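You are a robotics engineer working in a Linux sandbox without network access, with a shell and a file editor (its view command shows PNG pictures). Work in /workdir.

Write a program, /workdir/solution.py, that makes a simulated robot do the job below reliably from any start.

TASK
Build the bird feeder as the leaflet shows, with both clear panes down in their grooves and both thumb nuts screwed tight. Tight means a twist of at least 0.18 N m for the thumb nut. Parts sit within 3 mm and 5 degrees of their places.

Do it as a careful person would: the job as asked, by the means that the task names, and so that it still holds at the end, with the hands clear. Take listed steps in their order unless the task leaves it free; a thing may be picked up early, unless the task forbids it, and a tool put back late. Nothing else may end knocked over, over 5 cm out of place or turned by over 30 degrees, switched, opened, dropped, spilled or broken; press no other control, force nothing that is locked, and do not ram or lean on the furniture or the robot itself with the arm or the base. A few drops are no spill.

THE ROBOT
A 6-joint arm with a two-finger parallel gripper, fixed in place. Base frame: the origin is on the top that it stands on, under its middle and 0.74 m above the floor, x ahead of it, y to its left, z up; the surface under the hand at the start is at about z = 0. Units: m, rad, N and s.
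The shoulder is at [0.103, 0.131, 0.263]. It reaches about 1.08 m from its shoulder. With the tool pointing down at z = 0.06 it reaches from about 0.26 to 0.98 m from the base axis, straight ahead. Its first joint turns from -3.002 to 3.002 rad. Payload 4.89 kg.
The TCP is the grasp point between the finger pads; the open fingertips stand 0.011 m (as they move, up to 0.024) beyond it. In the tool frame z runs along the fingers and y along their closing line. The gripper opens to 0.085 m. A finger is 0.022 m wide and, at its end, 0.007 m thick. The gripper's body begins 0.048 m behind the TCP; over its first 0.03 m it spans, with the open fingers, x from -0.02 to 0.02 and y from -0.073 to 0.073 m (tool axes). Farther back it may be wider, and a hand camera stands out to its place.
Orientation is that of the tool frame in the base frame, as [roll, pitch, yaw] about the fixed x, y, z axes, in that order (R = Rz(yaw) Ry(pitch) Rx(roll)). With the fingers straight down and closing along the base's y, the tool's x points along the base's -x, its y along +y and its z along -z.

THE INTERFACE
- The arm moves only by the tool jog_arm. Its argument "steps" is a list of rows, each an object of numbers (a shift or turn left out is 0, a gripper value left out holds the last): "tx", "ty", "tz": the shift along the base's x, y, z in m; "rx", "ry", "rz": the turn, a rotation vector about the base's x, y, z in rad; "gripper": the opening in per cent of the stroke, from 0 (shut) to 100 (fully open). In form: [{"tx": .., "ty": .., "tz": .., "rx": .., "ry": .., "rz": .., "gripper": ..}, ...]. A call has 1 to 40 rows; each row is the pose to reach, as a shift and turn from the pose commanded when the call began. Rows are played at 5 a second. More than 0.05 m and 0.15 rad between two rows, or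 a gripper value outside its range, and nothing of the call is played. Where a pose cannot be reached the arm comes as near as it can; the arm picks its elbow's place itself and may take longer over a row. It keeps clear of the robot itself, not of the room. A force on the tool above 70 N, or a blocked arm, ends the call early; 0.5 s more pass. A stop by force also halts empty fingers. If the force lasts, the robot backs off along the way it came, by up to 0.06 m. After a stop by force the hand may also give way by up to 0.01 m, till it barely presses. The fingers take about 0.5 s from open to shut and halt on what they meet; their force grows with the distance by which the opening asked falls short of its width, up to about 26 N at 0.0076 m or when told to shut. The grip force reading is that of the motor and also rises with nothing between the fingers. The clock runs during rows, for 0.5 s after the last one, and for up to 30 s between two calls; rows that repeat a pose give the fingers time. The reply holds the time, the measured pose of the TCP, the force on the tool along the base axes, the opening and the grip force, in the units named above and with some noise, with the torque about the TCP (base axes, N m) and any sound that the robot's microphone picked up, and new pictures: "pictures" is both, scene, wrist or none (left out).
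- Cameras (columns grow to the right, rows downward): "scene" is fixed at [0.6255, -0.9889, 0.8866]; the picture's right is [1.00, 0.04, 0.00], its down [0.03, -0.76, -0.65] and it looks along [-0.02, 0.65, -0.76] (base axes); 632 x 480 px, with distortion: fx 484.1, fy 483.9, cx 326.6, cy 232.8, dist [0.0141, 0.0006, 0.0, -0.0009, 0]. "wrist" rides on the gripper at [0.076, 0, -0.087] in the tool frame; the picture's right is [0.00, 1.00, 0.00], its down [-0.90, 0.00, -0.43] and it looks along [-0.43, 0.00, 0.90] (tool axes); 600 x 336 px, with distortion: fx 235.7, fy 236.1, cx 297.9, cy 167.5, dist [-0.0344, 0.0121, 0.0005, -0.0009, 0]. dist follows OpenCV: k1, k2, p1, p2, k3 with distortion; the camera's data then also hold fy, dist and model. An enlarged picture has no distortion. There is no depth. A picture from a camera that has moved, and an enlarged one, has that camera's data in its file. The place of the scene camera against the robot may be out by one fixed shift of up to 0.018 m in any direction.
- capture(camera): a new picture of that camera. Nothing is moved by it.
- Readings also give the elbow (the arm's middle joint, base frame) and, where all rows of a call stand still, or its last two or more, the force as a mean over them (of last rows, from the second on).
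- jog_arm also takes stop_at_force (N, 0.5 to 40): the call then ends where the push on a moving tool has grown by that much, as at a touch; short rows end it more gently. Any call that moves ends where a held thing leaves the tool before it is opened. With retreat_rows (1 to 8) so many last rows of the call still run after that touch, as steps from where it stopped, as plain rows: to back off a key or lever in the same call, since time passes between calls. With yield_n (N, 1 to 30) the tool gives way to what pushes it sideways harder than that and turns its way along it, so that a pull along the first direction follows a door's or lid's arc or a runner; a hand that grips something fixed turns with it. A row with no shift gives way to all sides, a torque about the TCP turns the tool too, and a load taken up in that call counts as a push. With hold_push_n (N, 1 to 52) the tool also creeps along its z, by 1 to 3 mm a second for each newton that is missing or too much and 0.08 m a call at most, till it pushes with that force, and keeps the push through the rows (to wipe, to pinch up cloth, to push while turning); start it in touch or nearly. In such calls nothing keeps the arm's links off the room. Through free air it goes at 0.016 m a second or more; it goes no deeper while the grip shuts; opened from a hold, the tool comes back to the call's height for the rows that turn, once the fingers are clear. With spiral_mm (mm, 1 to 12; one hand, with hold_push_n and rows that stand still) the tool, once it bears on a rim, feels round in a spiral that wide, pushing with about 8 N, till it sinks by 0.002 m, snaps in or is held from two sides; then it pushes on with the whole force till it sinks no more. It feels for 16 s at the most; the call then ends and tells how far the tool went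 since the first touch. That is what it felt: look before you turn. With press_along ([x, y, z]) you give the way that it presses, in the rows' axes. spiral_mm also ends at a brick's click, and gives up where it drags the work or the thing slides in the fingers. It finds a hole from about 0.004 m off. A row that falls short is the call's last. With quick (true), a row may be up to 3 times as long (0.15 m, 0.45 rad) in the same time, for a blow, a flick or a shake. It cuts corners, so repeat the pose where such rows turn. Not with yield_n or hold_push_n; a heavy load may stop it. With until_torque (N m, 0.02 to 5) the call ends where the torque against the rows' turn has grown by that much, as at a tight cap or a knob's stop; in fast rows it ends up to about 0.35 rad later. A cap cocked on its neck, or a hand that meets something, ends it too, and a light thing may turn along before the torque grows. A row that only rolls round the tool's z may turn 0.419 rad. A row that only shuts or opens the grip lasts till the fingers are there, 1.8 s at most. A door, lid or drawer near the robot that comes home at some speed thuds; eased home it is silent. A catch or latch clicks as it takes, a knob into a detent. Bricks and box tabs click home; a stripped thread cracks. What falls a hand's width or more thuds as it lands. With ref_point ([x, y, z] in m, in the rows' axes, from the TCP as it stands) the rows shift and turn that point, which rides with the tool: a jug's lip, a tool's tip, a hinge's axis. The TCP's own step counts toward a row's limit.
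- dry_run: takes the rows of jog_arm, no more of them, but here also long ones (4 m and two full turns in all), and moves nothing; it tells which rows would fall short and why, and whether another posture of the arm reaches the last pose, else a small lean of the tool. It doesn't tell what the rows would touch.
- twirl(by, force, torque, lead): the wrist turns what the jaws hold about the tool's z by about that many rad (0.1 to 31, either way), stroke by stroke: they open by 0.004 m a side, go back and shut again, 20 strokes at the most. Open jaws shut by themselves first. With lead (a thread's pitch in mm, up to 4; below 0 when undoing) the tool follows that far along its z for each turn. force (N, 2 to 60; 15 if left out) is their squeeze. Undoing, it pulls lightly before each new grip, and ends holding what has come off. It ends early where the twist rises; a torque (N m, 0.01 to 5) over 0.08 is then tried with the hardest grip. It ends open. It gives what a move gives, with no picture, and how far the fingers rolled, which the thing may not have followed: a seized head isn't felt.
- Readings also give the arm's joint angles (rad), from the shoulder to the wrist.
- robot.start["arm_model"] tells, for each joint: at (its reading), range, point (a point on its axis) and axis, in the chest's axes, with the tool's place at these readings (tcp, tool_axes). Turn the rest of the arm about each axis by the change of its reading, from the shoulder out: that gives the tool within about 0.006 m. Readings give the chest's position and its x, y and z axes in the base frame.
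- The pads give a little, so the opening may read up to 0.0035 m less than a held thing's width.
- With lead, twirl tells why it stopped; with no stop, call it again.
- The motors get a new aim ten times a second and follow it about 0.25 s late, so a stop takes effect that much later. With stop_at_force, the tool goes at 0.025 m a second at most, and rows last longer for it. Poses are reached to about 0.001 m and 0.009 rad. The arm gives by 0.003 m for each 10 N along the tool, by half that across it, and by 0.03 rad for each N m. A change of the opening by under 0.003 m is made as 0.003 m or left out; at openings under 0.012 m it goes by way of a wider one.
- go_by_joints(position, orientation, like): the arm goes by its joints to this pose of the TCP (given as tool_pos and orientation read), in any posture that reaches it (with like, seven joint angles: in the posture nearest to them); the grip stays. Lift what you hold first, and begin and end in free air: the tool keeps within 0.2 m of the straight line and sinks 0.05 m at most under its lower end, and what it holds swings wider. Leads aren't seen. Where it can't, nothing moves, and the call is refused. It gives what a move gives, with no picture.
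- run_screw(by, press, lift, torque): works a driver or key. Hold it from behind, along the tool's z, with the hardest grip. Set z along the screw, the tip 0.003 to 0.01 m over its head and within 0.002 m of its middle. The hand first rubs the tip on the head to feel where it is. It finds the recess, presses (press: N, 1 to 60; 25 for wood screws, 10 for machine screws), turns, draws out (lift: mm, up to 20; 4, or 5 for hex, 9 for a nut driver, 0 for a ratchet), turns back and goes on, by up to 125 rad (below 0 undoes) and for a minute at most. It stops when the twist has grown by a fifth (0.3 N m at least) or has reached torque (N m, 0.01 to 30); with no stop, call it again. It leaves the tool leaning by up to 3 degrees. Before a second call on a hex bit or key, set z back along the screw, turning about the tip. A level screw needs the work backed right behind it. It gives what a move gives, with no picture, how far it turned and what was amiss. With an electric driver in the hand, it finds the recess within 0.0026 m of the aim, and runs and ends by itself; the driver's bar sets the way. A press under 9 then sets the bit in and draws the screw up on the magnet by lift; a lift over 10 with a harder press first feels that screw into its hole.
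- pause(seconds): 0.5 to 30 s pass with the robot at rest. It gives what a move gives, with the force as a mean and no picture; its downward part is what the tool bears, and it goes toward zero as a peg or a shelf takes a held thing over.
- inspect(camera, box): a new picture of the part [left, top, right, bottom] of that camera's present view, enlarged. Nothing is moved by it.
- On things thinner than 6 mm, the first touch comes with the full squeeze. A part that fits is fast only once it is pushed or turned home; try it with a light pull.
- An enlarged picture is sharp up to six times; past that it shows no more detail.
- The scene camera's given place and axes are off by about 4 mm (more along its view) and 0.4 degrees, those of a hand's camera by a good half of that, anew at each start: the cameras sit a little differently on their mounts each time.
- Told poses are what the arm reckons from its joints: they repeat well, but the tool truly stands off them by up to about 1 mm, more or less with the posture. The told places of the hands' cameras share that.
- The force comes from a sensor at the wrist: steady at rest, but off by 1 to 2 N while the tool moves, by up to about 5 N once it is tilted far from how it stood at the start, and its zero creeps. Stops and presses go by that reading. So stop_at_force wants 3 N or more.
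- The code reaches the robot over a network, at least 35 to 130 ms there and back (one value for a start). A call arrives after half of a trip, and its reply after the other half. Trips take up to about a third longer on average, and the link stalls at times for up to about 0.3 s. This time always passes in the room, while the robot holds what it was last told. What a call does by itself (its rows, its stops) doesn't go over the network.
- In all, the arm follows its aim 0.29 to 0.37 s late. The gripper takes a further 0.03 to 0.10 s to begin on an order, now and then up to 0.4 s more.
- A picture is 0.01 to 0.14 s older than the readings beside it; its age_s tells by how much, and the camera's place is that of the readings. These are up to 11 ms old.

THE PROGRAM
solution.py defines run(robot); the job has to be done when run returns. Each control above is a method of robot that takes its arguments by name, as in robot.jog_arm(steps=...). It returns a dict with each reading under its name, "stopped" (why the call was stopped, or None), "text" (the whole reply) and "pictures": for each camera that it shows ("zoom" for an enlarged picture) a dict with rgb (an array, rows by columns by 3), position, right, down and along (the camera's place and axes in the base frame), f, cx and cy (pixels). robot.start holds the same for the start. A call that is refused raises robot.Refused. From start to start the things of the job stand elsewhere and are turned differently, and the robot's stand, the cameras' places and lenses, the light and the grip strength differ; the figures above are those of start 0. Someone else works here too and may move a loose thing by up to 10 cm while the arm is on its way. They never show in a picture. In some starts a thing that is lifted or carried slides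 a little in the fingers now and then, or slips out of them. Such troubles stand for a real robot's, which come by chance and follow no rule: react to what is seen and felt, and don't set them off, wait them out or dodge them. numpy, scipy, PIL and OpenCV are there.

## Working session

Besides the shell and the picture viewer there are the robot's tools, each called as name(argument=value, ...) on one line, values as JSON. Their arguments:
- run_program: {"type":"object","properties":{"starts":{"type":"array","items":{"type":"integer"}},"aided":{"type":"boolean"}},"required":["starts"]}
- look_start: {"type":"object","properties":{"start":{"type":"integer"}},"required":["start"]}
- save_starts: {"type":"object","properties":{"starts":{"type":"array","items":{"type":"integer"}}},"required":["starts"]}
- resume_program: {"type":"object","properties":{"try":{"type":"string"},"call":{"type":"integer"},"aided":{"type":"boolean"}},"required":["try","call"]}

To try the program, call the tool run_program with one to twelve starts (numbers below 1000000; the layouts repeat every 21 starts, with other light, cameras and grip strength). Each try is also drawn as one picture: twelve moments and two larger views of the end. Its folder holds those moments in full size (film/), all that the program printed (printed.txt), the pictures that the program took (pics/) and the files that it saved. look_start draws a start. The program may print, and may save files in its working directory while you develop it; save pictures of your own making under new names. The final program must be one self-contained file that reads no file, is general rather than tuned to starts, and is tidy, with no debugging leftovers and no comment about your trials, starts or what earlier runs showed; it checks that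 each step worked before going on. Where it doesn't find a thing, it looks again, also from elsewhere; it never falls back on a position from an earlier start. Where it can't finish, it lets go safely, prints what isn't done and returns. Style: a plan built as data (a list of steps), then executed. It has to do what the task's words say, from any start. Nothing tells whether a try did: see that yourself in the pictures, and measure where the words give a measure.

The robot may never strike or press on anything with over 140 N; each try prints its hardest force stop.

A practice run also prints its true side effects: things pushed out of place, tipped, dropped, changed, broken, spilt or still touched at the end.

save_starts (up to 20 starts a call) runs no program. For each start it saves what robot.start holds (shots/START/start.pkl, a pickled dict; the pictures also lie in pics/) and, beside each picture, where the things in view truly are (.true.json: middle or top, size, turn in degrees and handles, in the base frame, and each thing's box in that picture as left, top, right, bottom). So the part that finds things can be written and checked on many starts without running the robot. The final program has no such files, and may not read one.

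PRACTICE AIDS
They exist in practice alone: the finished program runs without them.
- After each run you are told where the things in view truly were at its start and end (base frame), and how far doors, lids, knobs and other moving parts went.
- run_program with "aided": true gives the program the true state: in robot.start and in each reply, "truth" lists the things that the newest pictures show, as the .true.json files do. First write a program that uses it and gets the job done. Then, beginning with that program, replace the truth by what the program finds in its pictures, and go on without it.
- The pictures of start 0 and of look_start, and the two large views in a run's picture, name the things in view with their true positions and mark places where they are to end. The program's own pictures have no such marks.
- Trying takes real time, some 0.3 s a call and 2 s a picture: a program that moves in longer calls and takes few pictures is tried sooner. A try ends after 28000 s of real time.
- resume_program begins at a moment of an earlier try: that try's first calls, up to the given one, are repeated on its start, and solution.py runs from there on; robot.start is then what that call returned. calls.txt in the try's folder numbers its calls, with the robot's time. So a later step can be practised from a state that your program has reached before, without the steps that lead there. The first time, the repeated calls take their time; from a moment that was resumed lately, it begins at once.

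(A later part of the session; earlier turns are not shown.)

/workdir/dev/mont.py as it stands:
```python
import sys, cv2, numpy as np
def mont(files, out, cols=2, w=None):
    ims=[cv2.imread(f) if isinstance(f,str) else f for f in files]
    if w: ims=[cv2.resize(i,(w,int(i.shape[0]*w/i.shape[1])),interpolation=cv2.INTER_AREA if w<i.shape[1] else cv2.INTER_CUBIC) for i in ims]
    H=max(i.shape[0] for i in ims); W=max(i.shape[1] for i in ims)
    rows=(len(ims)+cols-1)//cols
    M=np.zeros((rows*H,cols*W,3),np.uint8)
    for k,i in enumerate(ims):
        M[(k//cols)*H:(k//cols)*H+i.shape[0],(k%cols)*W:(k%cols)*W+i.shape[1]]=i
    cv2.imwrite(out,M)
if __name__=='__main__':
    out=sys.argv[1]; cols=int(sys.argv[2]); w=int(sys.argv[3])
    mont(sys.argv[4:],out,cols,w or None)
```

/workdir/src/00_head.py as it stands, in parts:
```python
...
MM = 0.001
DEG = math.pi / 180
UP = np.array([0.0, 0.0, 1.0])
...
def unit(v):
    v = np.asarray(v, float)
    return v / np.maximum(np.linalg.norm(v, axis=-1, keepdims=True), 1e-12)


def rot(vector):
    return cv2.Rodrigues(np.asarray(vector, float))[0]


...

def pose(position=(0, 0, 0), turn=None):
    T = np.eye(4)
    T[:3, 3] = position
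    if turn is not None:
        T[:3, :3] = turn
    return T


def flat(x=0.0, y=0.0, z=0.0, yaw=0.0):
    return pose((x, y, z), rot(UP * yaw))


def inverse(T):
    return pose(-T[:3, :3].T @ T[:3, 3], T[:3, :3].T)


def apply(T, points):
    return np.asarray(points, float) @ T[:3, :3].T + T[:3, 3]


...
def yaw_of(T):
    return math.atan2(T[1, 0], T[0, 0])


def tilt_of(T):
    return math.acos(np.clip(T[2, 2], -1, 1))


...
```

View /workdir/pics/a.png

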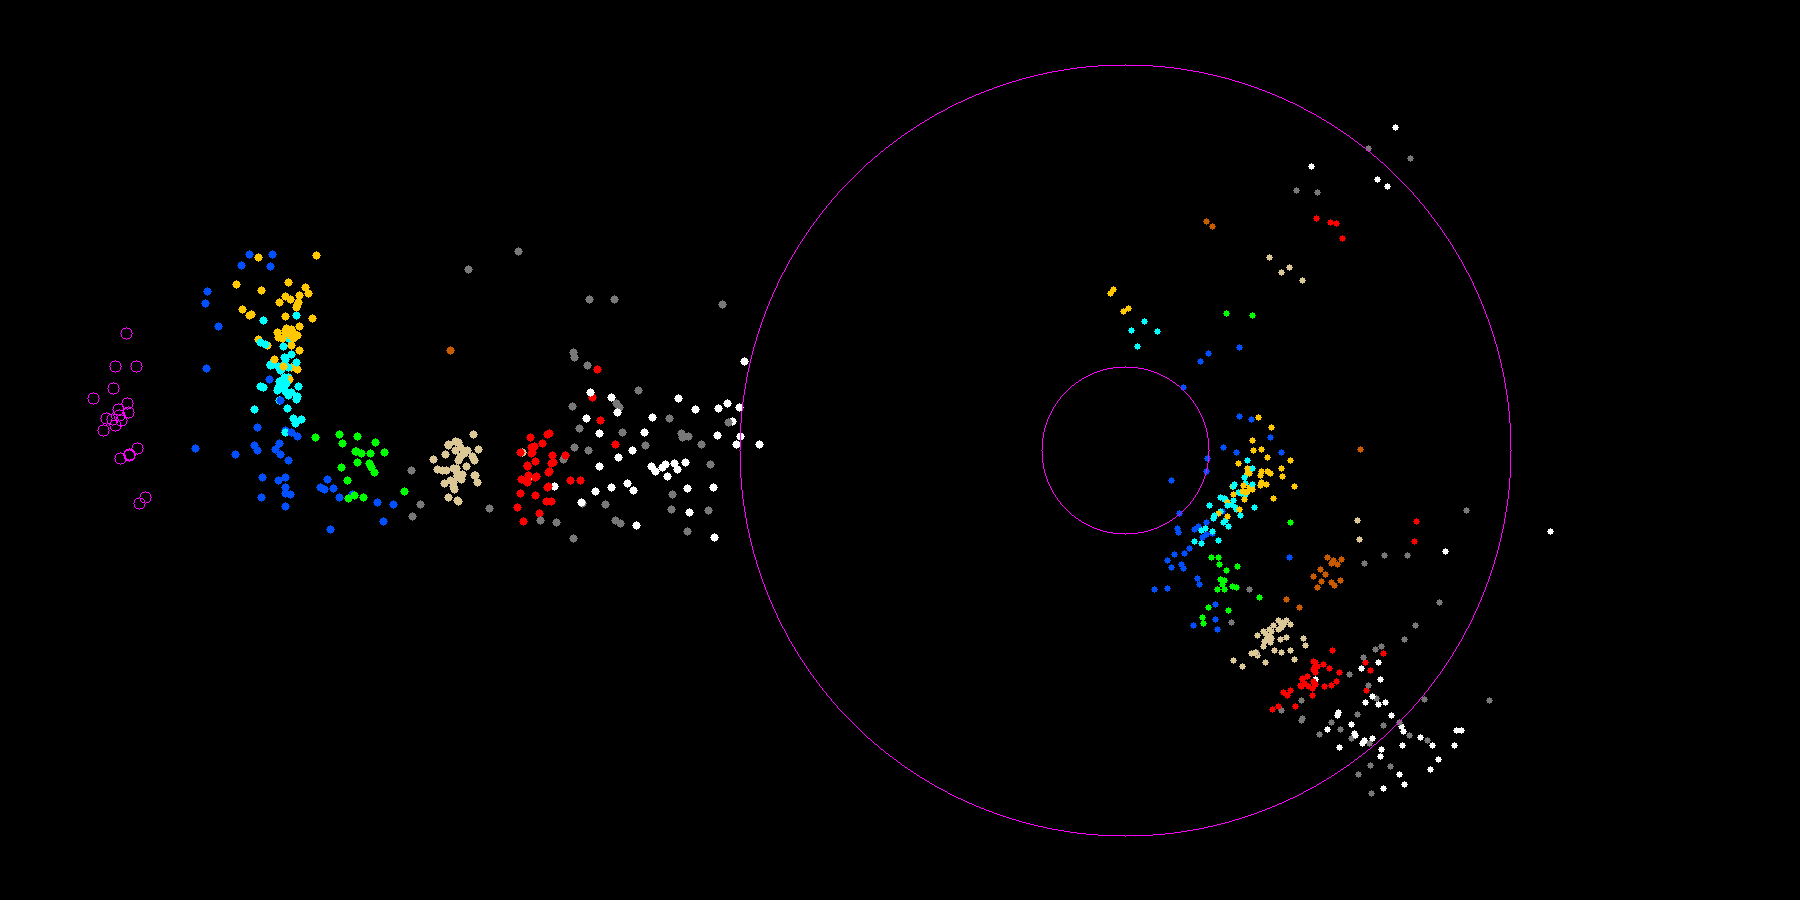

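```bash
cd /workdir && cat > dev/show.py <<'EOF'
import sys, pickle, cv2
sys.path.insert(0,'dev')
from mont import mont
log=pickle.load(open(sys.argv[1],'rb'))
ims=[]
for a in sys.argv[5:]:
    i=int(a); im=log[i]['pic']['rgb'][:,:,::-1].copy()
    if log[i]['tag']=='leaflet': im=im[::-1,::-1].copy()
    cv2.putText(im,f"{i} {log[i]['tag']}",(5,18),0,0.5,(0,255,255),1); ims.append(im)
mont(ims,sys.argv[2],int(sys.argv[3]),int(sys.argv[4]) or None)
EOF
python3 dev/show.py runs/004_start0/log.pkl pics/a.png 2 700 4 3 2 1 0 10;  python3 dev/show.py runs/004_start0/log.pkl pics/b.png 3 0 30 31 32 33 34 35 37 39 40 42 44 47 50 53 56
```

```text
(no output)
```

View /workdir/pics/a.png

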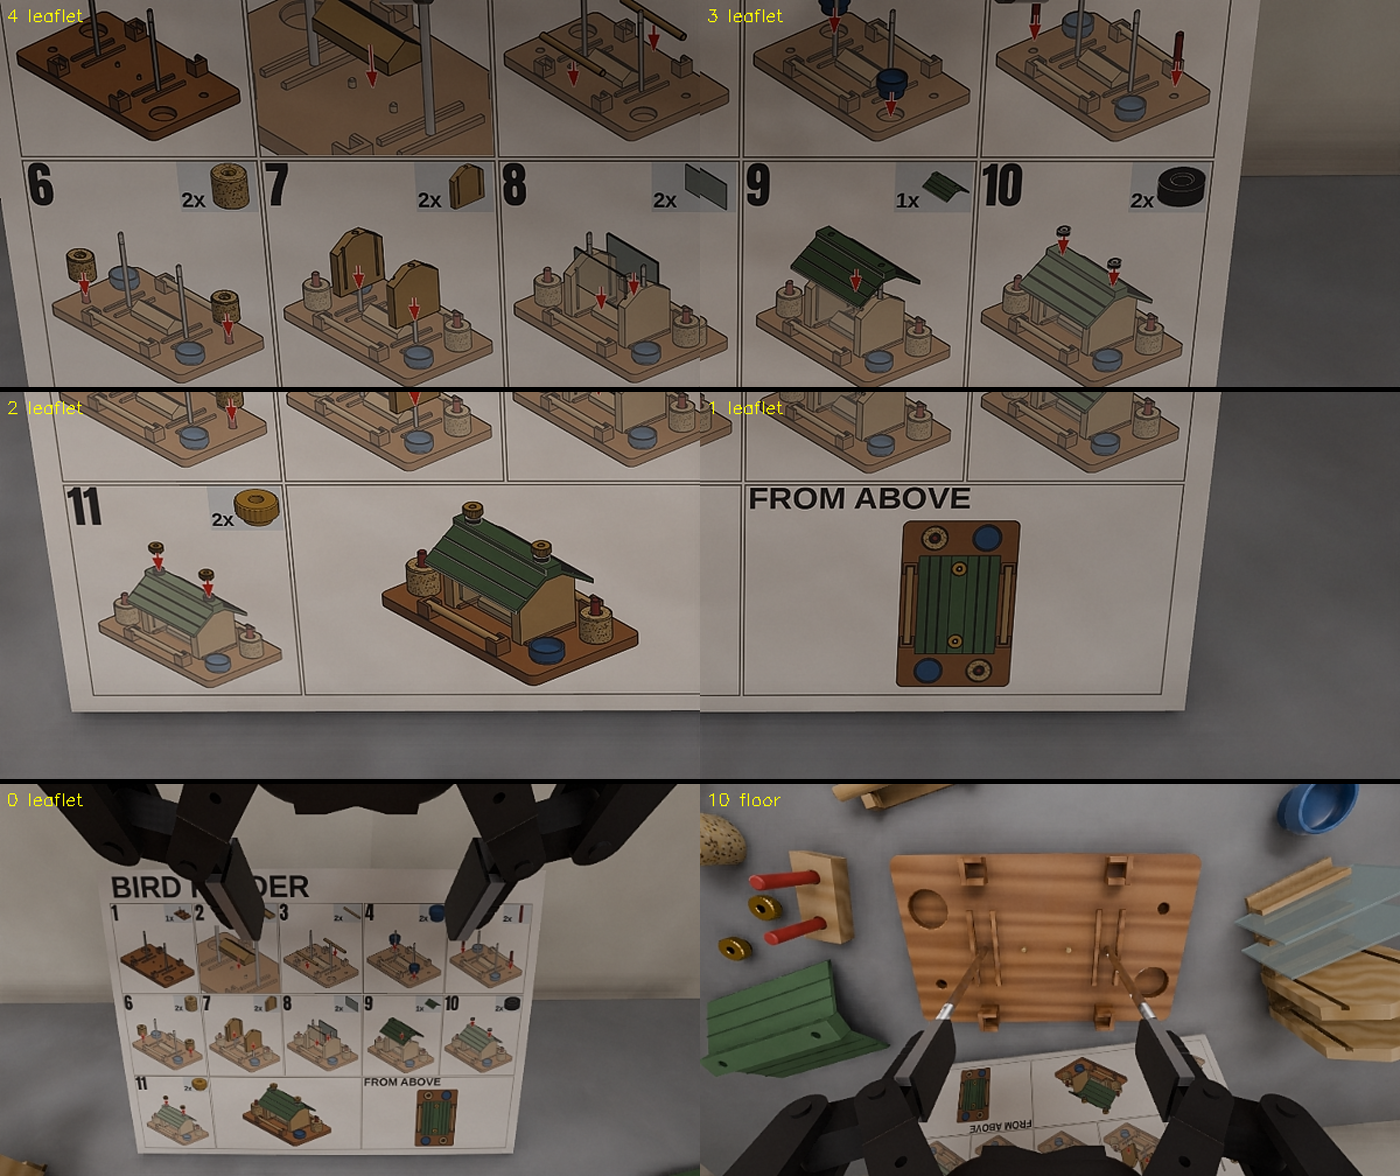

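View /workdir/pics/b.png

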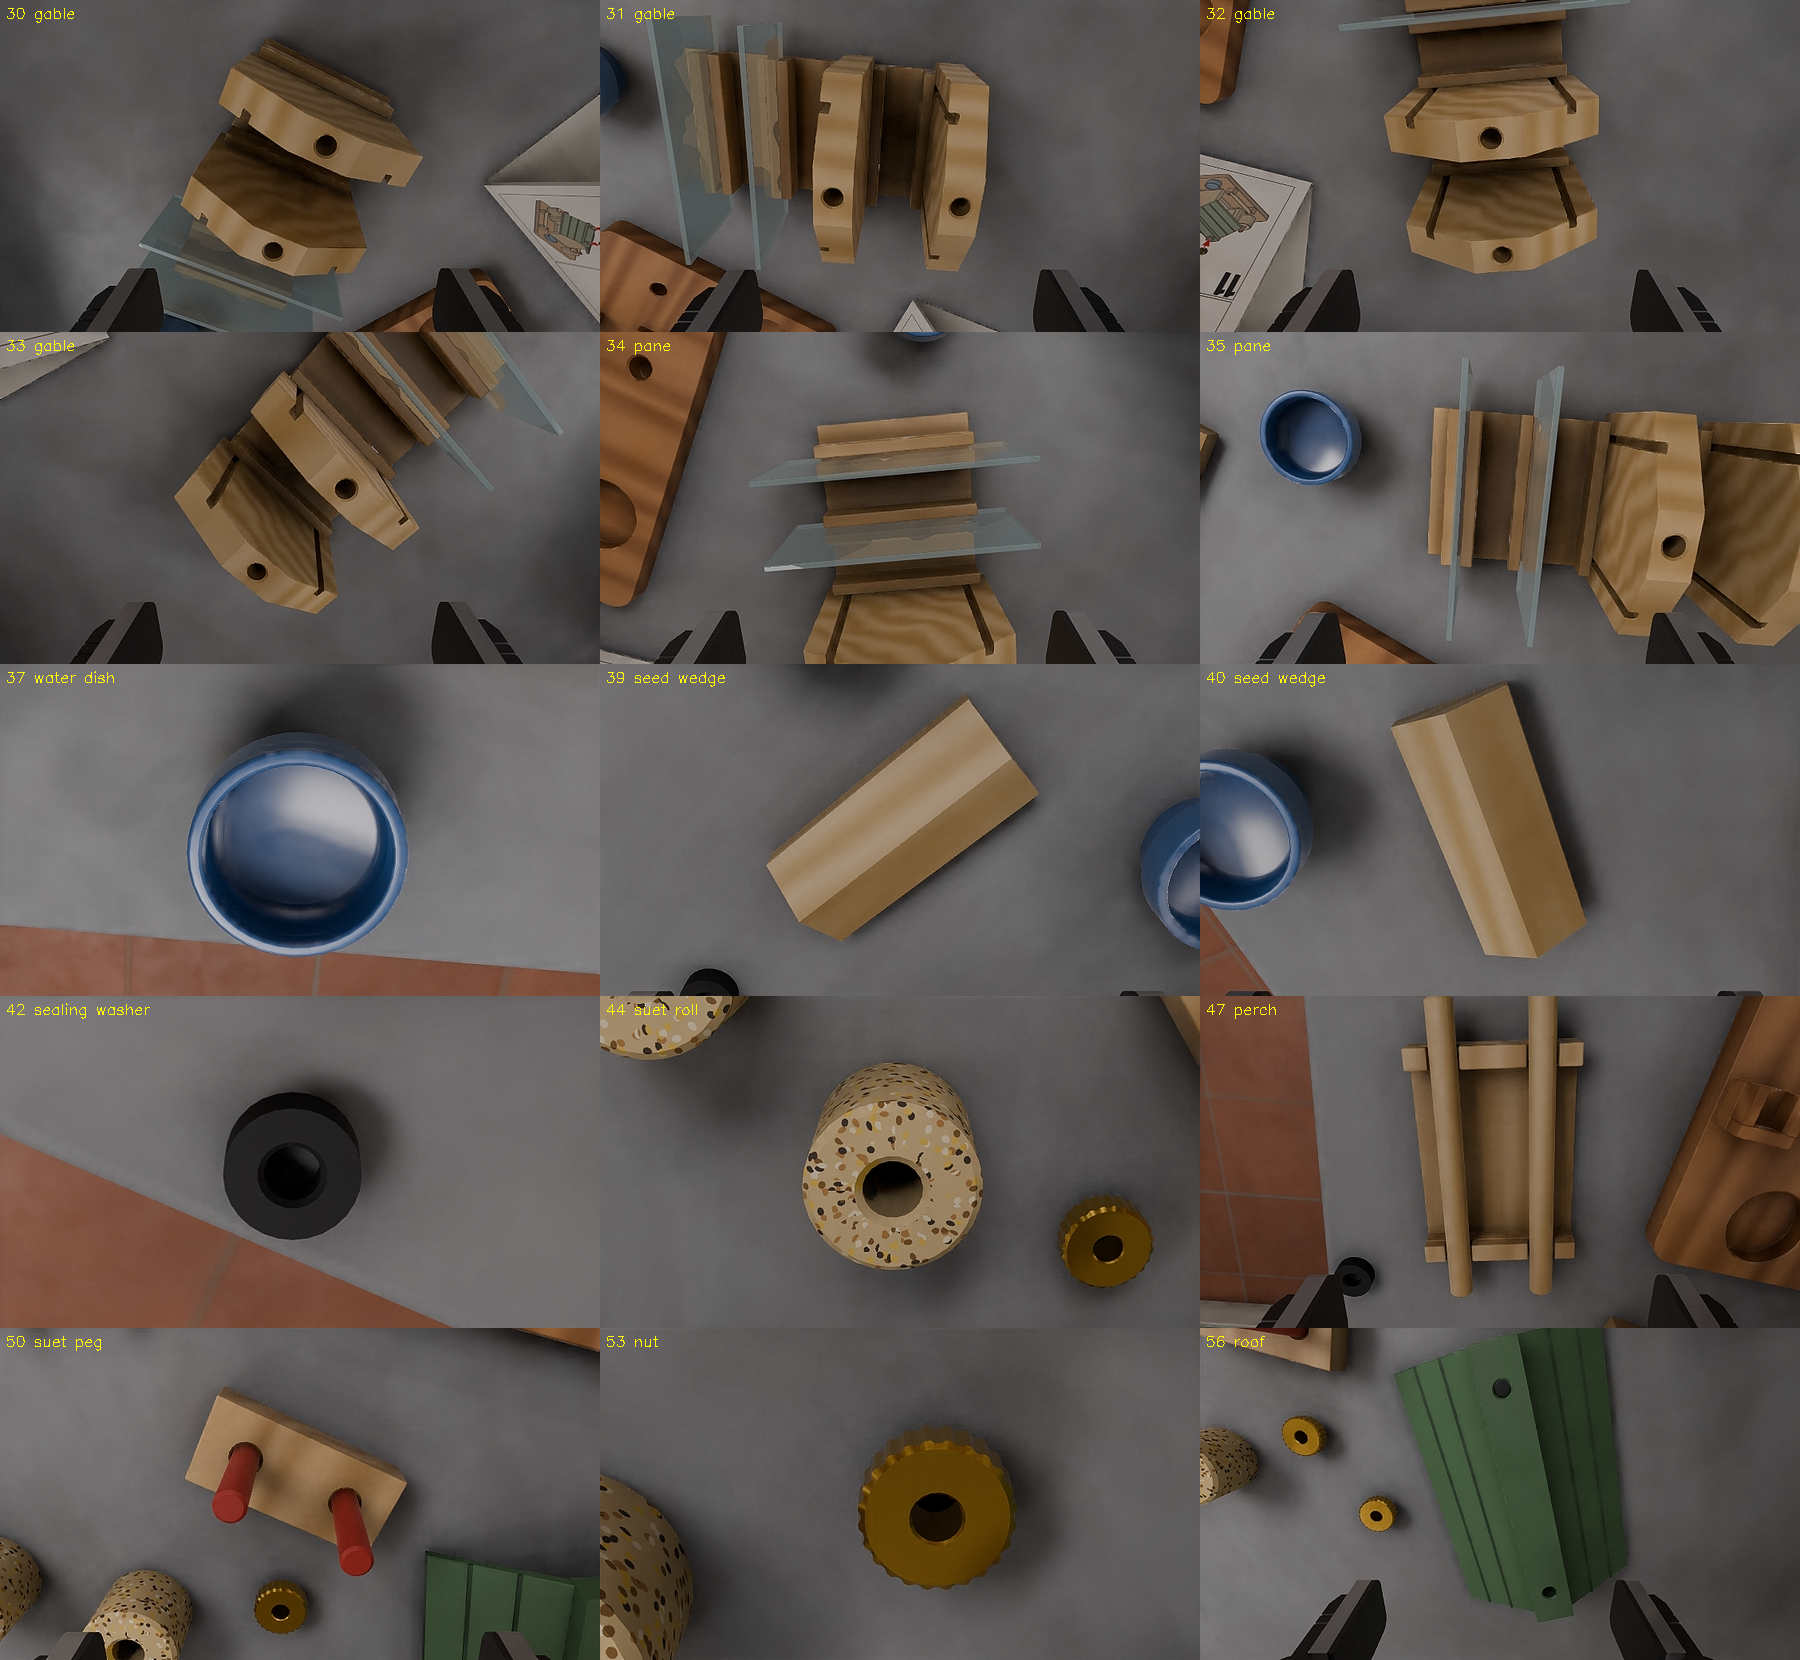

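```bash
cd /workdir
cat > src/10_shapes.py <<'EOF'


# ---------------------------------------------------------------- shapes

ALONG_X = np.array([[0.0, 0, 1], [1, 0, 0], [0, 1, 0]])
FACES = 18


class Shape:
    """Convex solids and the edges that show on them. Sizes are given in mm and kept in m."""

    def __init__(self, colour=None, spacing=3.0):
        self.colour, self.spacing = colour, spacing
        self.solids = np.zeros((0, FACES, 4))       # outward normal and offset of each face
        self.edges = np.zeros((0, 7))               # point, direction, signed radius of a round flank
        self.skin = np.zeros((0, 3))                # points all over the surface
        self.paint = np.zeros((0, 3))               # points that show the colour

    def line(self, a, b, radius=0.0):
        a, b = np.array(a, float), np.array(b, float)
        count = max(1, int(np.linalg.norm(b - a) / self.spacing + 0.37))
        points = a + (b - a) * ((np.arange(count) + 0.5) / count)[:, None]
        rest = np.tile([*unit(b - a), radius * MM], (count, 1))
        self.edges = np.vstack([self.edges, np.hstack([points * MM, rest])])
        return self

    def path(self, *points):
        for a, b in zip(points, points[1:]):
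            self.line(a, b)
        return self

    def ring(self, centre, radius, axes=np.eye(3), count=None):
        count = count or max(16, int(2 * math.pi * radius / self.spacing))
        angles = (np.arange(count) + 0.5) * 2 * math.pi / count
        out = np.column_stack([np.cos(angles), np.sin(angles), np.zeros(count)])
        rows = [(out @ axes.T * radius + centre) * MM, np.cross(UP, out) @ axes.T, np.zeros((count, 1))]
        self.edges = np.vstack([self.edges, np.hstack(rows)])
        return self

    def prism(self, outline, low, high, axes=np.eye(3), edges=True, painted=True):
        """A convex, anticlockwise outline drawn out along the third of the axes."""
        outline = np.array(outline, float)
        foot, top = (np.column_stack([outline, np.full(len(outline), h)]) @ axes.T for h in (low, high))
        normals = unit(np.cross(np.roll(foot, -1, 0) - foot, axes[:, 2]))
        faces = [[*n, n @ p * MM] for n, p in zip(normals, foot)]
        faces += [[*-axes[:, 2], -low * MM]] + [[*axes[:, 2], high * MM]] * (FACES - 1 - len(outline))
        self.solids = np.concatenate([self.solids, [faces]])
        middle = (foot.mean(0) + top.mean(0)) / 2
        skin = []
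        for i in range(len(outline)):
            if edges:
                self.line(foot[i - 1], foot[i]).line(top[i - 1], top[i]).line(foot[i], top[i])
            across = np.linspace(foot[i - 1], foot[i], int(np.linalg.norm(foot[i] - foot[i - 1]) / 9) + 1, False)
            for rise in np.linspace(0, high - low, int((high - low) / 9) + 2):
                skin.append(across + rise * axes[:, 2])
            skin += [(across + foot.mean(0)) / 2 + rise * axes[:, 2] for rise in (0, high - low)]
        skin = np.vstack(skin)
        self.skin = np.vstack([self.skin, skin * MM])
        if painted:
            some = skin[np.random.default_rng(0).permutation(len(skin))[:40]]
            self.paint = np.vstack([self.paint, (middle + 0.75 * (some - middle)) * MM])
        return self

    def box(self, x, y, z, **how):
        (x0, x1), (y0, y1) = sorted(x), sorted(y)
        return self.prism([(x0, y0), (x1, y0), (x1, y1), (x0, y1)], *z, **how)

    def cylinder(self, centre, radius, low, high, axes=np.eye(3), rims=(0, 1), flanks=True, painted=True):
        angles = np.arange(FACES - 2) * 2 * math.pi / (FACES - 2)
        outline = np.column_stack([np.cos(angles), np.sin(angles)]) * radius + centre
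        self.prism(outline, low, high, axes, edges=False, painted=painted)
        ends = [axes @ (*centre, h) for h in (low, high)]
        for rim in rims:
            self.ring(ends[rim], radius, axes)
        return self.line(*ends, radius).line(*ends, -radius) if flanks else self

    def add(self, other, T):
        edges = np.hstack([apply(T, other.edges[:, :3]), other.edges[:, 3:6] @ T[:3, :3].T, other.edges[:, 6:]])
        self.edges = np.vstack([self.edges, edges])
        self.solids = np.concatenate([self.solids, other.solids_at(T)])
        self.skin = np.vstack([self.skin, apply(T, other.skin)])
        if other.colour == self.colour:
            self.paint = np.vstack([self.paint, apply(T, other.paint)])
        return self

    def solids_at(self, T):
        normals = self.solids[..., :3] @ T[:3, :3].T
        return np.concatenate([normals, (self.solids[..., 3] + normals @ T[:3, 3])[..., None]], -1)

    def outline(self, T, eye):
        """Edge points and their directions at the pose T, with round flanks as seen from the eye."""
        points, along, radius = apply(T, self.edges[:, :3]), self.edges[:, 3:6] @ T[:3, :3].T, self.edges[:, 6:]
        toward = eye - points
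        toward -= along * np.sum(toward * along, 1, keepdims=True)
        near = np.minimum(abs(radius) / np.maximum(np.linalg.norm(toward, axis=1, keepdims=True), 1e-9), 1)
        toward = unit(toward)
        return points + abs(radius) * near * toward + radius * np.sqrt(1 - near ** 2) * np.cross(along, toward), along


def hidden(eye, points, solids, grow=-0.3 * MM):
    """Which of the points the solids hide from the eye."""
    if not len(solids) or not len(points):
        return np.zeros(len(points), bool)
    room = (solids[..., 3] + grow - solids[..., :3] @ eye).astype(np.float32)[..., None]
    speed = (solids[..., :3] @ (points - eye).T).astype(np.float32)
    when = room / np.where(abs(speed) < 1e-9, np.float32(1e-9), speed)
    enter = np.where(speed <= -1e-9, when, 0).max(1)
    leave = np.where(speed > -1e-9, when, 1).min(1)
    return (np.maximum(enter, 0) < np.minimum(leave, 1)).any(0)


def distances(points, solids):
    """How far each point is outside the nearest solid (never more than the true distance)."""
    if not len(solids) or not len(points):
        return np.ones(len(points))
    return (solids[..., :3] @ points.T - solids[..., 3:]).max(1).min(0)
EOF
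cat > dev/ortho.py <<'EOF'
import sys, pickle
exec(open('src/00_head.py').read())
sys.path.insert(0,'dev')
from mont import mont
def proj(p,P):
    R=np.column_stack([p['right'],p['down'],p['along']]); c=(P-p['position'])@R
    x,y=c[...,0]/c[...,2],c[...,1]/c[...,2]
    if 'dist' in p:
        k1,k2,p1,p2,_=p['dist']; r=x*x+y*y; g=1+k1*r+k2*r*r
        x,y=x*g+2*p1*x*y+p2*(r+2*x*x),y*g+p1*(r+2*y*y)+2*p2*x*y
    return x*p['f']+p['cx'],y*p.get('fy',p['f'])+p['cy']
def ortho(p,T,xr,yr,s,step=10):
    X,Y=np.meshgrid(np.arange(xr[0],xr[1],1/s),np.arange(yr[1],yr[0],-1/s))
    P=apply(T,np.stack([X,Y,0*X],-1)*MM); u,v=proj(p,P)
    im=cv2.remap(p['rgb'][:,:,::-1].copy(),u.astype('f'),v.astype('f'),cv2.INTER_CUBIC)
    im=(255*(im/255.)**0.7).astype(np.uint8)
    for x in range(xr[0],xr[1],step):
        for y in range(yr[0],yr[1],step):
            cv2.circle(im,(int((x-xr[0])*s),int((yr[1]-y)*s)),1,(255,255,0),-1)
        if x%(2*step)==0: cv2.putText(im,str(x),(int((x-xr[0])*s)-8,10),0,0.35,(0,255,255),1)
    for y in range(yr[0],yr[1],step):
        if y%(2*step)==0: cv2.putText(im,str(y),(0,int((yr[1]-y)*s)+4),0,0.35,(0,255,255),1)
    return im
if __name__=='__main__':
    log=pickle.load(open('runs/004_start0/log.pkl','rb'))
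    F=flat(0.557,-0.267,0.018,-54*DEG)
    mont([ortho(log[i]['pic'],F,(0,170),(-110,110),3.5) for i in (11,21,26)],'pics/a.png',3)
EOF
python3 dev/ortho.py
```

```text
(no output)
```

View /workdir/pics/a.png

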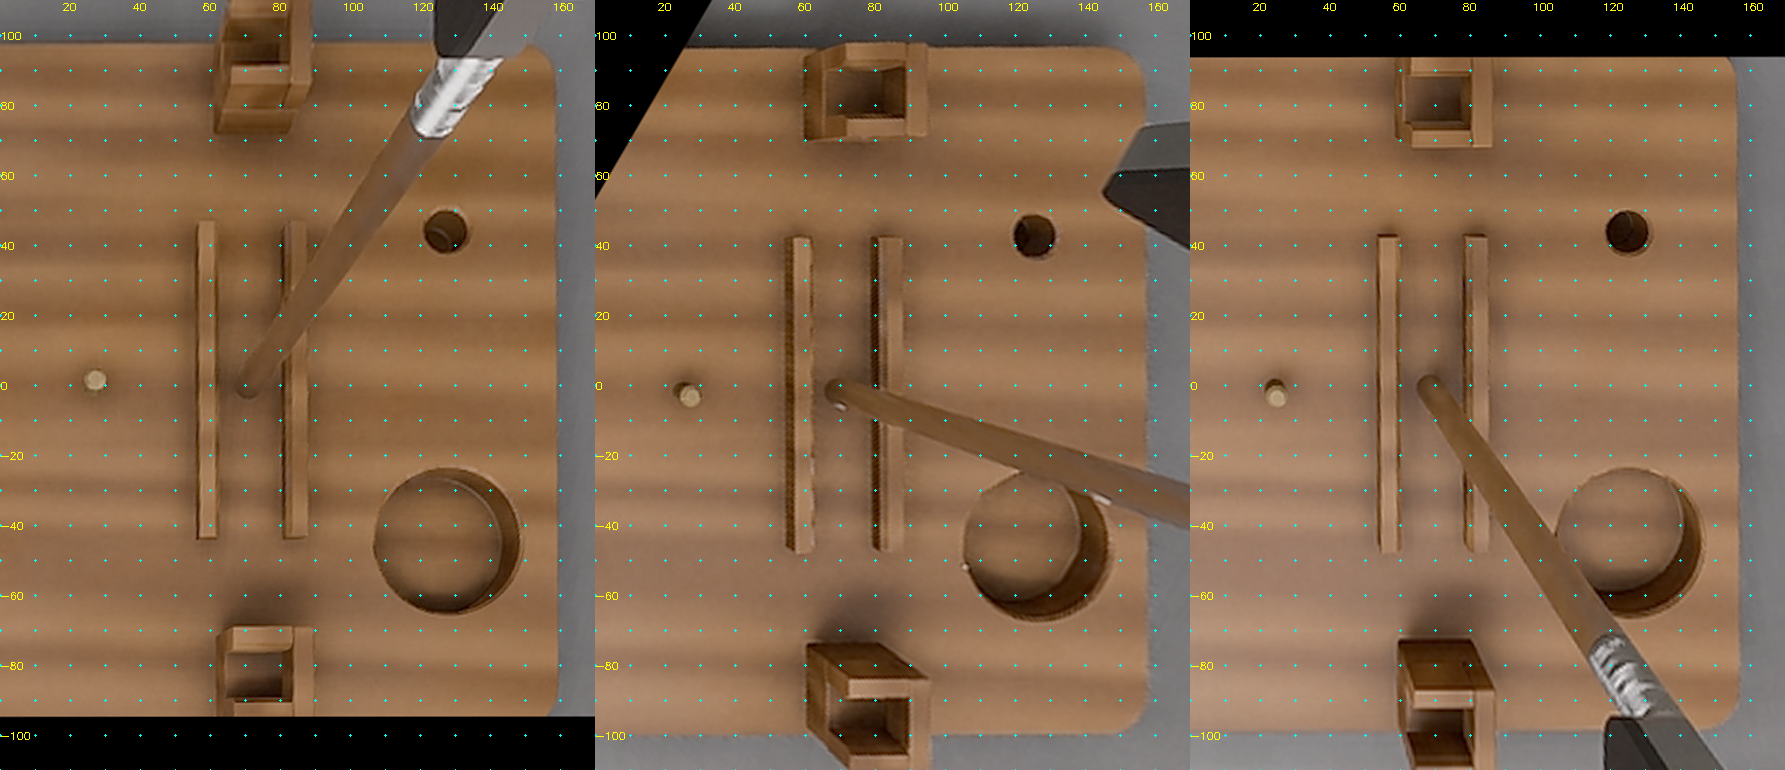

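```bash
cd /workdir && cat > src/30_views.py <<'EOF'


# ---------------------------------------------------------------- pictures

def twisted(T, twist):
    """T after a small shift and turn in its own axes."""
    return T @ pose(twist[:3], rot(twist[3:]))


class Mount:
    """How a camera truly sits against its told place."""

    def __init__(self):
        self.twist = np.zeros(6)


class View:
    """A picture with its camera. `screens` are the solids that ride with the camera and block its sight."""

    def __init__(self, picture, mount, screens=np.zeros((0, FACES, 4))):
        axes = np.column_stack([picture[name] for name in ("right", "down", "along")])
        left, _, right = np.linalg.svd(axes)
        self.told, self.mount, self.screens = pose(picture["position"], left @ right), mount, screens
        self.focal = np.array([picture["f"], picture.get("fy", picture["f"])], float)
        self.middle = np.array([picture["cx"], picture["cy"]], float) + PIXEL_OFFSET
        self.dist = np.array(picture.get("dist", np.zeros(5)), float)
        self.rgb = np.ascontiguousarray(picture["rgb"])
        self.size = np.array(self.rgb.shape[1::-1])
        self.maps = {}

    @property
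    def camera(self):
        return twisted(self.told, self.mount.twist)

    @property
    def eye(self):
        return self.camera[:3, 3]

    def project(self, points):
        """Pixels of the points, and whether they lie in the picture."""
        local = apply(inverse(self.camera), points)
        depth = np.maximum(local[..., 2], 0.005)
        x, y = local[..., 0] / depth, local[..., 1] / depth
        if self.dist.any():
            k1, k2, p1, p2, k3 = self.dist
            r = np.minimum(x * x + y * y, 4)
            gain = 1 + r * (k1 + r * (k2 + r * k3))
            x, y = x * gain + 2 * p1 * x * y + p2 * (r + 2 * x * x), y * gain + 2 * p2 * x * y + p1 * (r + 2 * y * y)
        pixels = np.stack([x, y], -1) * self.focal + self.middle
        return pixels, (local[..., 2] > 0.02) & np.all((pixels > 1) & (pixels < self.size - 2), -1)

    def on_level(self, pixels, height):
        """Where the rays through the pixels meet a level plane."""
        plain = (np.reshape(pixels, (-1, 1, 2)) - self.middle) / self.focal
        plain = cv2.undistortPoints(plain, np.eye(3), self.dist).reshape(-1, 2)
        rays = np.column_stack([plain, np.ones(len(plain))]) @ self.camera[:3, :3].T
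        return self.eye + rays * (height - self.eye[2]) / np.minimum(rays[:, 2:], -1e-3)

    def sees(self, points, solids=()):
        seen = self.project(points)[1]
        seen[seen] = ~hidden(self.eye, points[seen], self.screens, grow=1.5 * MM)
        seen[seen] = ~hidden(self.eye, points[seen], solids)
        return seen

    def tones(self, blur):
        """The picture as log brightness and two log colour ratios, which shade and exposure hardly change."""
        if blur not in self.maps:
            logs = np.log(cv2.GaussianBlur(self.rgb.astype(np.float32), (0, 0), blur) + 14)
            self.maps[blur] = logs @ np.array([[0.3, 1, 0], [0.5, -1, 1], [0.2, 0, -1]], np.float32)
        return self.maps[blur]

    def edge_offsets(self, points, along, reach):
        """Looks for an edge across each point, up to `reach` m to either side.

        Returns its offset (m), its weight, and the direction in space that this offset measures.
        """
        pixels = self.project(points)[0]
        slope = np.stack([(self.project(points + step * 1e-5)[0] - pixels) / 1e-5 for step in np.eye(3)], -1)
        tangent = np.einsum("nij,nj->ni", slope, along)
        length = np.linalg.norm(tangent, axis=1)
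        tangent = unit(tangent)
        normal = tangent[:, ::-1] * [1, -1]
        measure = np.einsum("ni,nij->nj", normal, slope)
        scale = np.linalg.norm(measure, axis=1)
        span = np.maximum(reach * scale, 2.0)[:, None]
        stride = 0.5 if np.median(span) < 8 else 1.0
        count = int(min(np.percentile(span, 80), 60) / stride) + 3
        steps = np.arange(-count, count + 1) * stride
        tones = self.tones(0.8 if stride < 1 else 1.3)
        profile = 0
        for aside in (-2, 0, 2):
            at = ((pixels + tangent * aside * stride)[:, None] + normal[:, None] * steps[:, None]).astype(np.float32)
            profile = profile + cv2.remap(tones, at, None, cv2.INTER_LINEAR, borderMode=cv2.BORDER_REPLICATE) / 3
        change = np.linalg.norm(profile[:, 2:] - profile[:, :-2], axis=-1) / (2 * stride)
        before, here, after = change[:, :-2], change[:, 1:-1], change[:, 2:]
        steps = steps[2:-2]
        strength = here ** 2 / (here ** 2 + 0.03 ** 2)
        worth = strength * np.exp(-(steps / span) ** 2) * ((here >= before) & (here > after) & (abs(steps) <= span))
        best = np.arange(len(points)), worth.argmax(1)
        bend = np.minimum(before[best] + after[best] - 2 * here[best], -1e-6)
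        offset = steps[best[1]] + stride * np.clip((before[best] - after[best]) / (2 * bend), -0.5, 0.5)
        weight = strength[best] * (worth[best] > 0.03) * np.minimum(length / scale * 1.5, 1)
        return offset / scale, weight, measure / scale[:, None], scale


@dataclass
class Fit:
    T: np.ndarray
    match: float            # share of the edges in sight that were found where the pose puts them
    count: int              # edge points in sight


def fit(shape, T, views, freedom, reach=4 * MM, others=(), mount=None, frames=None):
    """Moves a shape from the pose T onto the edges in the views.

    `freedom` is how far it may plausibly shift and turn along its own axes, `others` are solids that may hide it.
    With `mount`, that camera's seat is fitted too. With `frames`, T is relative to that pose in each view.
    """
    frames = frames or [np.eye(4)] * len(views)
    spread = np.maximum(np.concatenate([freedom, [3 * MM] * 3 + [0.3 * DEG] * 3 if mount else np.zeros(6)]), 1e-8)
    state = np.concatenate([np.zeros(6), mount.twist if mount else np.zeros(6)])
    start, sight, match, count = T, [None] * len(views), 0.0, 0
    reaches = [reach] * 2 + [max(reach * 0.7 ** k, 0.8 * MM) for k in range(1, 9)]
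    for turn, reach in enumerate(reaches):
        rows = []
        for i, (view, frame) in enumerate(zip(views, frames)):
            at = frame @ T
            points, along = shape.outline(at, view.eye)
            if turn % 4 == 0:
                sight[i] = view.sees(points, np.concatenate([shape.solids_at(at), np.reshape(others, (-1, FACES, 4))]))
            points, along = points[sight[i]], along[sight[i]]
            if len(points):
                offset, weight, measure, scale = view.edge_offsets(points, along, reach)
                moves = [sign * part @ F[:3, :3] for sign, F in ((1, at), (-1, view.camera))
                         for part in (measure, np.cross(points - F[:3, 3], measure))]
                rows.append(np.column_stack([offset, weight, 0.08 * MM + 0.4 / scale, *moves]))
        if not rows:
            return Fit(T, 0.0, 0)
        rows = np.vstack(rows)
        offset, weight, noise, moves = rows[:, 0], rows[:, 1], rows[:, 2], rows[:, 3:] * spread
        change = np.zeros(12)
        for _ in range(4):
            trust = weight / (1 + ((offset - moves @ change) / (noise + reach / 4)) ** 2) ** 2 / (3 * noise) ** 2
            change = np.linalg.solve(moves.T * trust @ moves + np.eye(12), moves.T @ (trust * offset) - state / spread)
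        state += change * spread
        T = twisted(start, state[:6])
        if mount:
            mount.twist = state[6:].copy()
        match = float(np.mean((abs(offset - moves @ change) < 2.5 * noise) & (weight > 0.08)))
        count = len(rows)
    return Fit(T, match, count)
EOF
cat > dev/lib.py <<'EOF'
import sys, pickle, glob, json, time, os
sys.path.insert(0,'/workdir/dev')
from mont import mont
PIXEL_OFFSET=0.0
for _f in sorted(glob.glob('/workdir/src/*.py')):
    exec(compile(open(_f).read(),_f,'exec'))
np.set_printoptions(precision=2,suppress=True,linewidth=170)
def overlay(view, items, k=2, others=(), label=None, gamma=0.7):
    im=cv2.resize(view.rgb[:,:,::-1],None,fx=k,fy=k,interpolation=cv2.INTER_CUBIC)
    im=(255*(im/255.)**gamma).astype(np.uint8)
    for shape,T in items:
        P,_=shape.outline(T,view.eye); s=view.sees(P,np.concatenate([shape.solids_at(T),np.reshape(others,(-1,FACES,4))]))
        for u,v in view.project(P[s])[0]:
            cv2.circle(im,(int(((u+.5)*k-.5)*8),int(((v+.5)*k-.5)*8)),8 if k>1.2 else 4,(255,255,0),-1,cv2.LINE_AA,3)
    if label: cv2.putText(im,label,(5,18),0,0.55,(0,255,255),1)
    return im
def shapefit(build, par, T, views, freedom, mount=None, reaches=(3,3,2,2,1.5,1,1,.8,.6,.6), others=(), sig=2.0, fixed=()):
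    par=dict(par); names=[n for n in par if n not in fixed]
    for reach in reaches:
        reach*=MM; S=build(**par); Ss=[build(**{**par,n:par[n]+1e-5}) for n in names]; rows=[]
        for v in views:
            P,D=S.outline(T,v.eye); s=v.sees(P,np.concatenate([S.solids_at(T),np.reshape(others,(-1,FACES,4))]))
            if not s.any(): continue
            o,w,m,sc=v.edge_offsets(P[s],D[s],reach)
            mv=[sg*p@F[:3,:3] for sg,F in ((1,T),(-1,v.camera)) for p in (m,np.cross(P[s]-F[:3,3],m))]
            sh=[np.sum((x.outline(T,v.eye)[0][s]-P[s])*m,1)/1e-5 if len(x.edges)==len(P) else 0*o for x in Ss]
            rows.append(np.column_stack([o,w,0.08*MM+0.4/sc,*mv,*sh]))
        R=np.vstack(rows); sp=np.maximum(np.concatenate([freedom,[3*MM]*3+[.3*DEG]*3 if mount else np.zeros(6),[sig]*len(names)]),1e-9)
        o,w,nz,J=R[:,0],R[:,1],R[:,2],R[:,3:]*sp; c=np.zeros(len(sp))
        for _ in range(5):
            t=w/(1+((o-J@c)/(nz+reach/4))**2)**2/(3*nz)**2
            c=np.linalg.solve(J.T*t@J+np.eye(len(sp)),J.T@(t*o))
        res=o-J@c; c*=sp; T=twisted(T,c[:6])
        if mount: mount.twist=mount.twist+c[6:12]
        for n,d in zip(names,c[12:]): par[n]+=d
    inl=(abs(res)<2.5*nz)&(w>.08)
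    print({k:round(float(v),2) for k,v in par.items()},'pos',T[:3,3]*1000,'yaw %.2f'%(yaw_of(T)/DEG),'tilt %.2f match %.3f rms %.3f'%(tilt_of(T)/DEG,inl.mean(),res[inl].std()*1000))
    return par,T
EOF
cat > dev/f1.py <<'EOF'
exec(open('/workdir/dev/lib.py').read())
log=pickle.load(open('runs/004_start0/log.pkl','rb'))
def floor(t,rodx,rodr,top,dx,dh,r0,r1,r2,r3,rl,rh,c0,c1,c2,y0,y1,y2,y3,ch,cs,hx,hy,hr,wx,wy,wr,wd,tip,tr):
    s=Shape(spacing=4)
    s.box((-160,160),(-100,100),(0,t),edges=False)
    for k in (1,-1):
        s.line((-148,100*k,t),(148,100*k,t)).line((160*k,-88,t),(160*k,88,t))
        s.cylinder((rodx*k,0),rodr,t,tip,rims=())
        s.cylinder((rodx*k,0),tr,tip,top,rims=(1,))
        s.cylinder((dx*k,0),3,t,dh,rims=(1,),flanks=False)
        s.box((r0*k,r1*k),(-rl,rl),(t,rh)).box((r2*k,r3*k),(-rl,rl),(t,rh))
        s.ring((hx*k,hy*k,t),hr).ring((wx*k,-wy*k,t),wr)
        for j in (1,-1):
            s.box((c0*k,c2*k),(y0*j,y1*j),(t,ch)).box((c0*k,c2*k),(y2*j,y3*j),(t,ch)).box((c1*k,c2*k),(y1*j,y2*j),(t,ch)).box((c0*k,c1*k),(y1*j,y2*j),(t,cs))
    return s
par=dict(t=15,rodx=70,rodr=4,top=169,dx=25,dh=22,r0=55.5,r1=60.5,r2=79.5,r3=84.5,rl=45,rh=21,c0=61,c1=76,c2=82,y0=73,y1=78,y2=92,y3=97,ch=42,cs=30,hx=128,hy=45,hr=6.5,wx=128,wy=45,wr=21,wd=5,tip=152,tr=4)
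for PIXEL_OFFSET in (0,-0.5):
    m=Mount(); V=[View(l['pic'],m) for l in log[5:30]]
    T=flat(0.557,-0.267,0,-54*DEG)
    t0=time.time(); f=fit(floor(**par),T,V,[5*MM,5*MM,0,0,0,2*DEG],5*MM,mount=m); print(f.match,time.time()-t0)
    p,T=shapefit(floor,par,f.T,V,[5*MM,5*MM,0,0,0,2*DEG],m)
    print(PIXEL_OFFSET,m.twist[:3]*1000,m.twist[3:]/DEG)
mont([overlay(V[i],[(floor(**p),T)],1.5) for i in (1,7,16,13)],'pics/a.png',2)
EOF
python3 dev/f1.py
```

```text
0.8248424217891632 0.936439037322998
{'t': 14.63, 'rodx': 70.02, 'rodr': 3.87, 'top': 164.8, 'dx': 25.01, 'dh': 20.88, 'r0': 54.66, 'r1': 60.48, 'r2': 79.42, 'r3': 85.37, 'rl': 44.96, 'rh': 20.49, 'c0': 60.31, 'c1': 76.16, 'c2': 81.96, 'y0': 72.72, 'y1': 78.01, 'y2': 92.96, 'y3': 97.6, 'ch': 38.58, 'cs': 25.53, 'hx': 127.85, 'hy': 44.92, 'hr': 6.0, 'wx': 127.72, 'wy': 44.92, 'wr': 21.11, 'wd': 5.0, 'tip': 152.0, 'tr': 3.93} pos [ 556.8  -268.13   -0.  ] yaw -54.07 tilt 0.00 match 0.918 rms 0.414
0 [ 1.79 -0.69 -2.96] [ 0.04 -0.13  0.31]
0.8325430785243437 0.8181314468383789
{'t': 13.87, 'rodx': 70.06, 'rodr': 3.87, 'top': 163.85, 'dx': 25.02, 'dh': 19.97, 'r0': 54.68, 'r1': 60.5, 'r2': 79.5, 'r3': 85.42, 'rl': 44.98, 'rh': 19.7, 'c0': 60.28, 'c1': 76.09, 'c2': 81.97, 'y0': 72.77, 'y1': 78.18, 'y2': 91.56, 'y3': 97.67, 'ch': 37.62, 'cs': 26.41, 'hx': 127.86, 'hy': 44.91, 'hr': 5.99, 'wx': 127.7, 'wy': 44.9, 'wr': 21.11, 'wd': 5.0, 'tip': 152.0, 'tr': 3.93} pos [ 556.8  -268.13   -0.  ] yaw -54.05 tilt 0.00 match 0.922 rms 0.403
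-0.5 [ 1.69 -1.23 -2.28] [ 0.06 -0.16  0.28]
```

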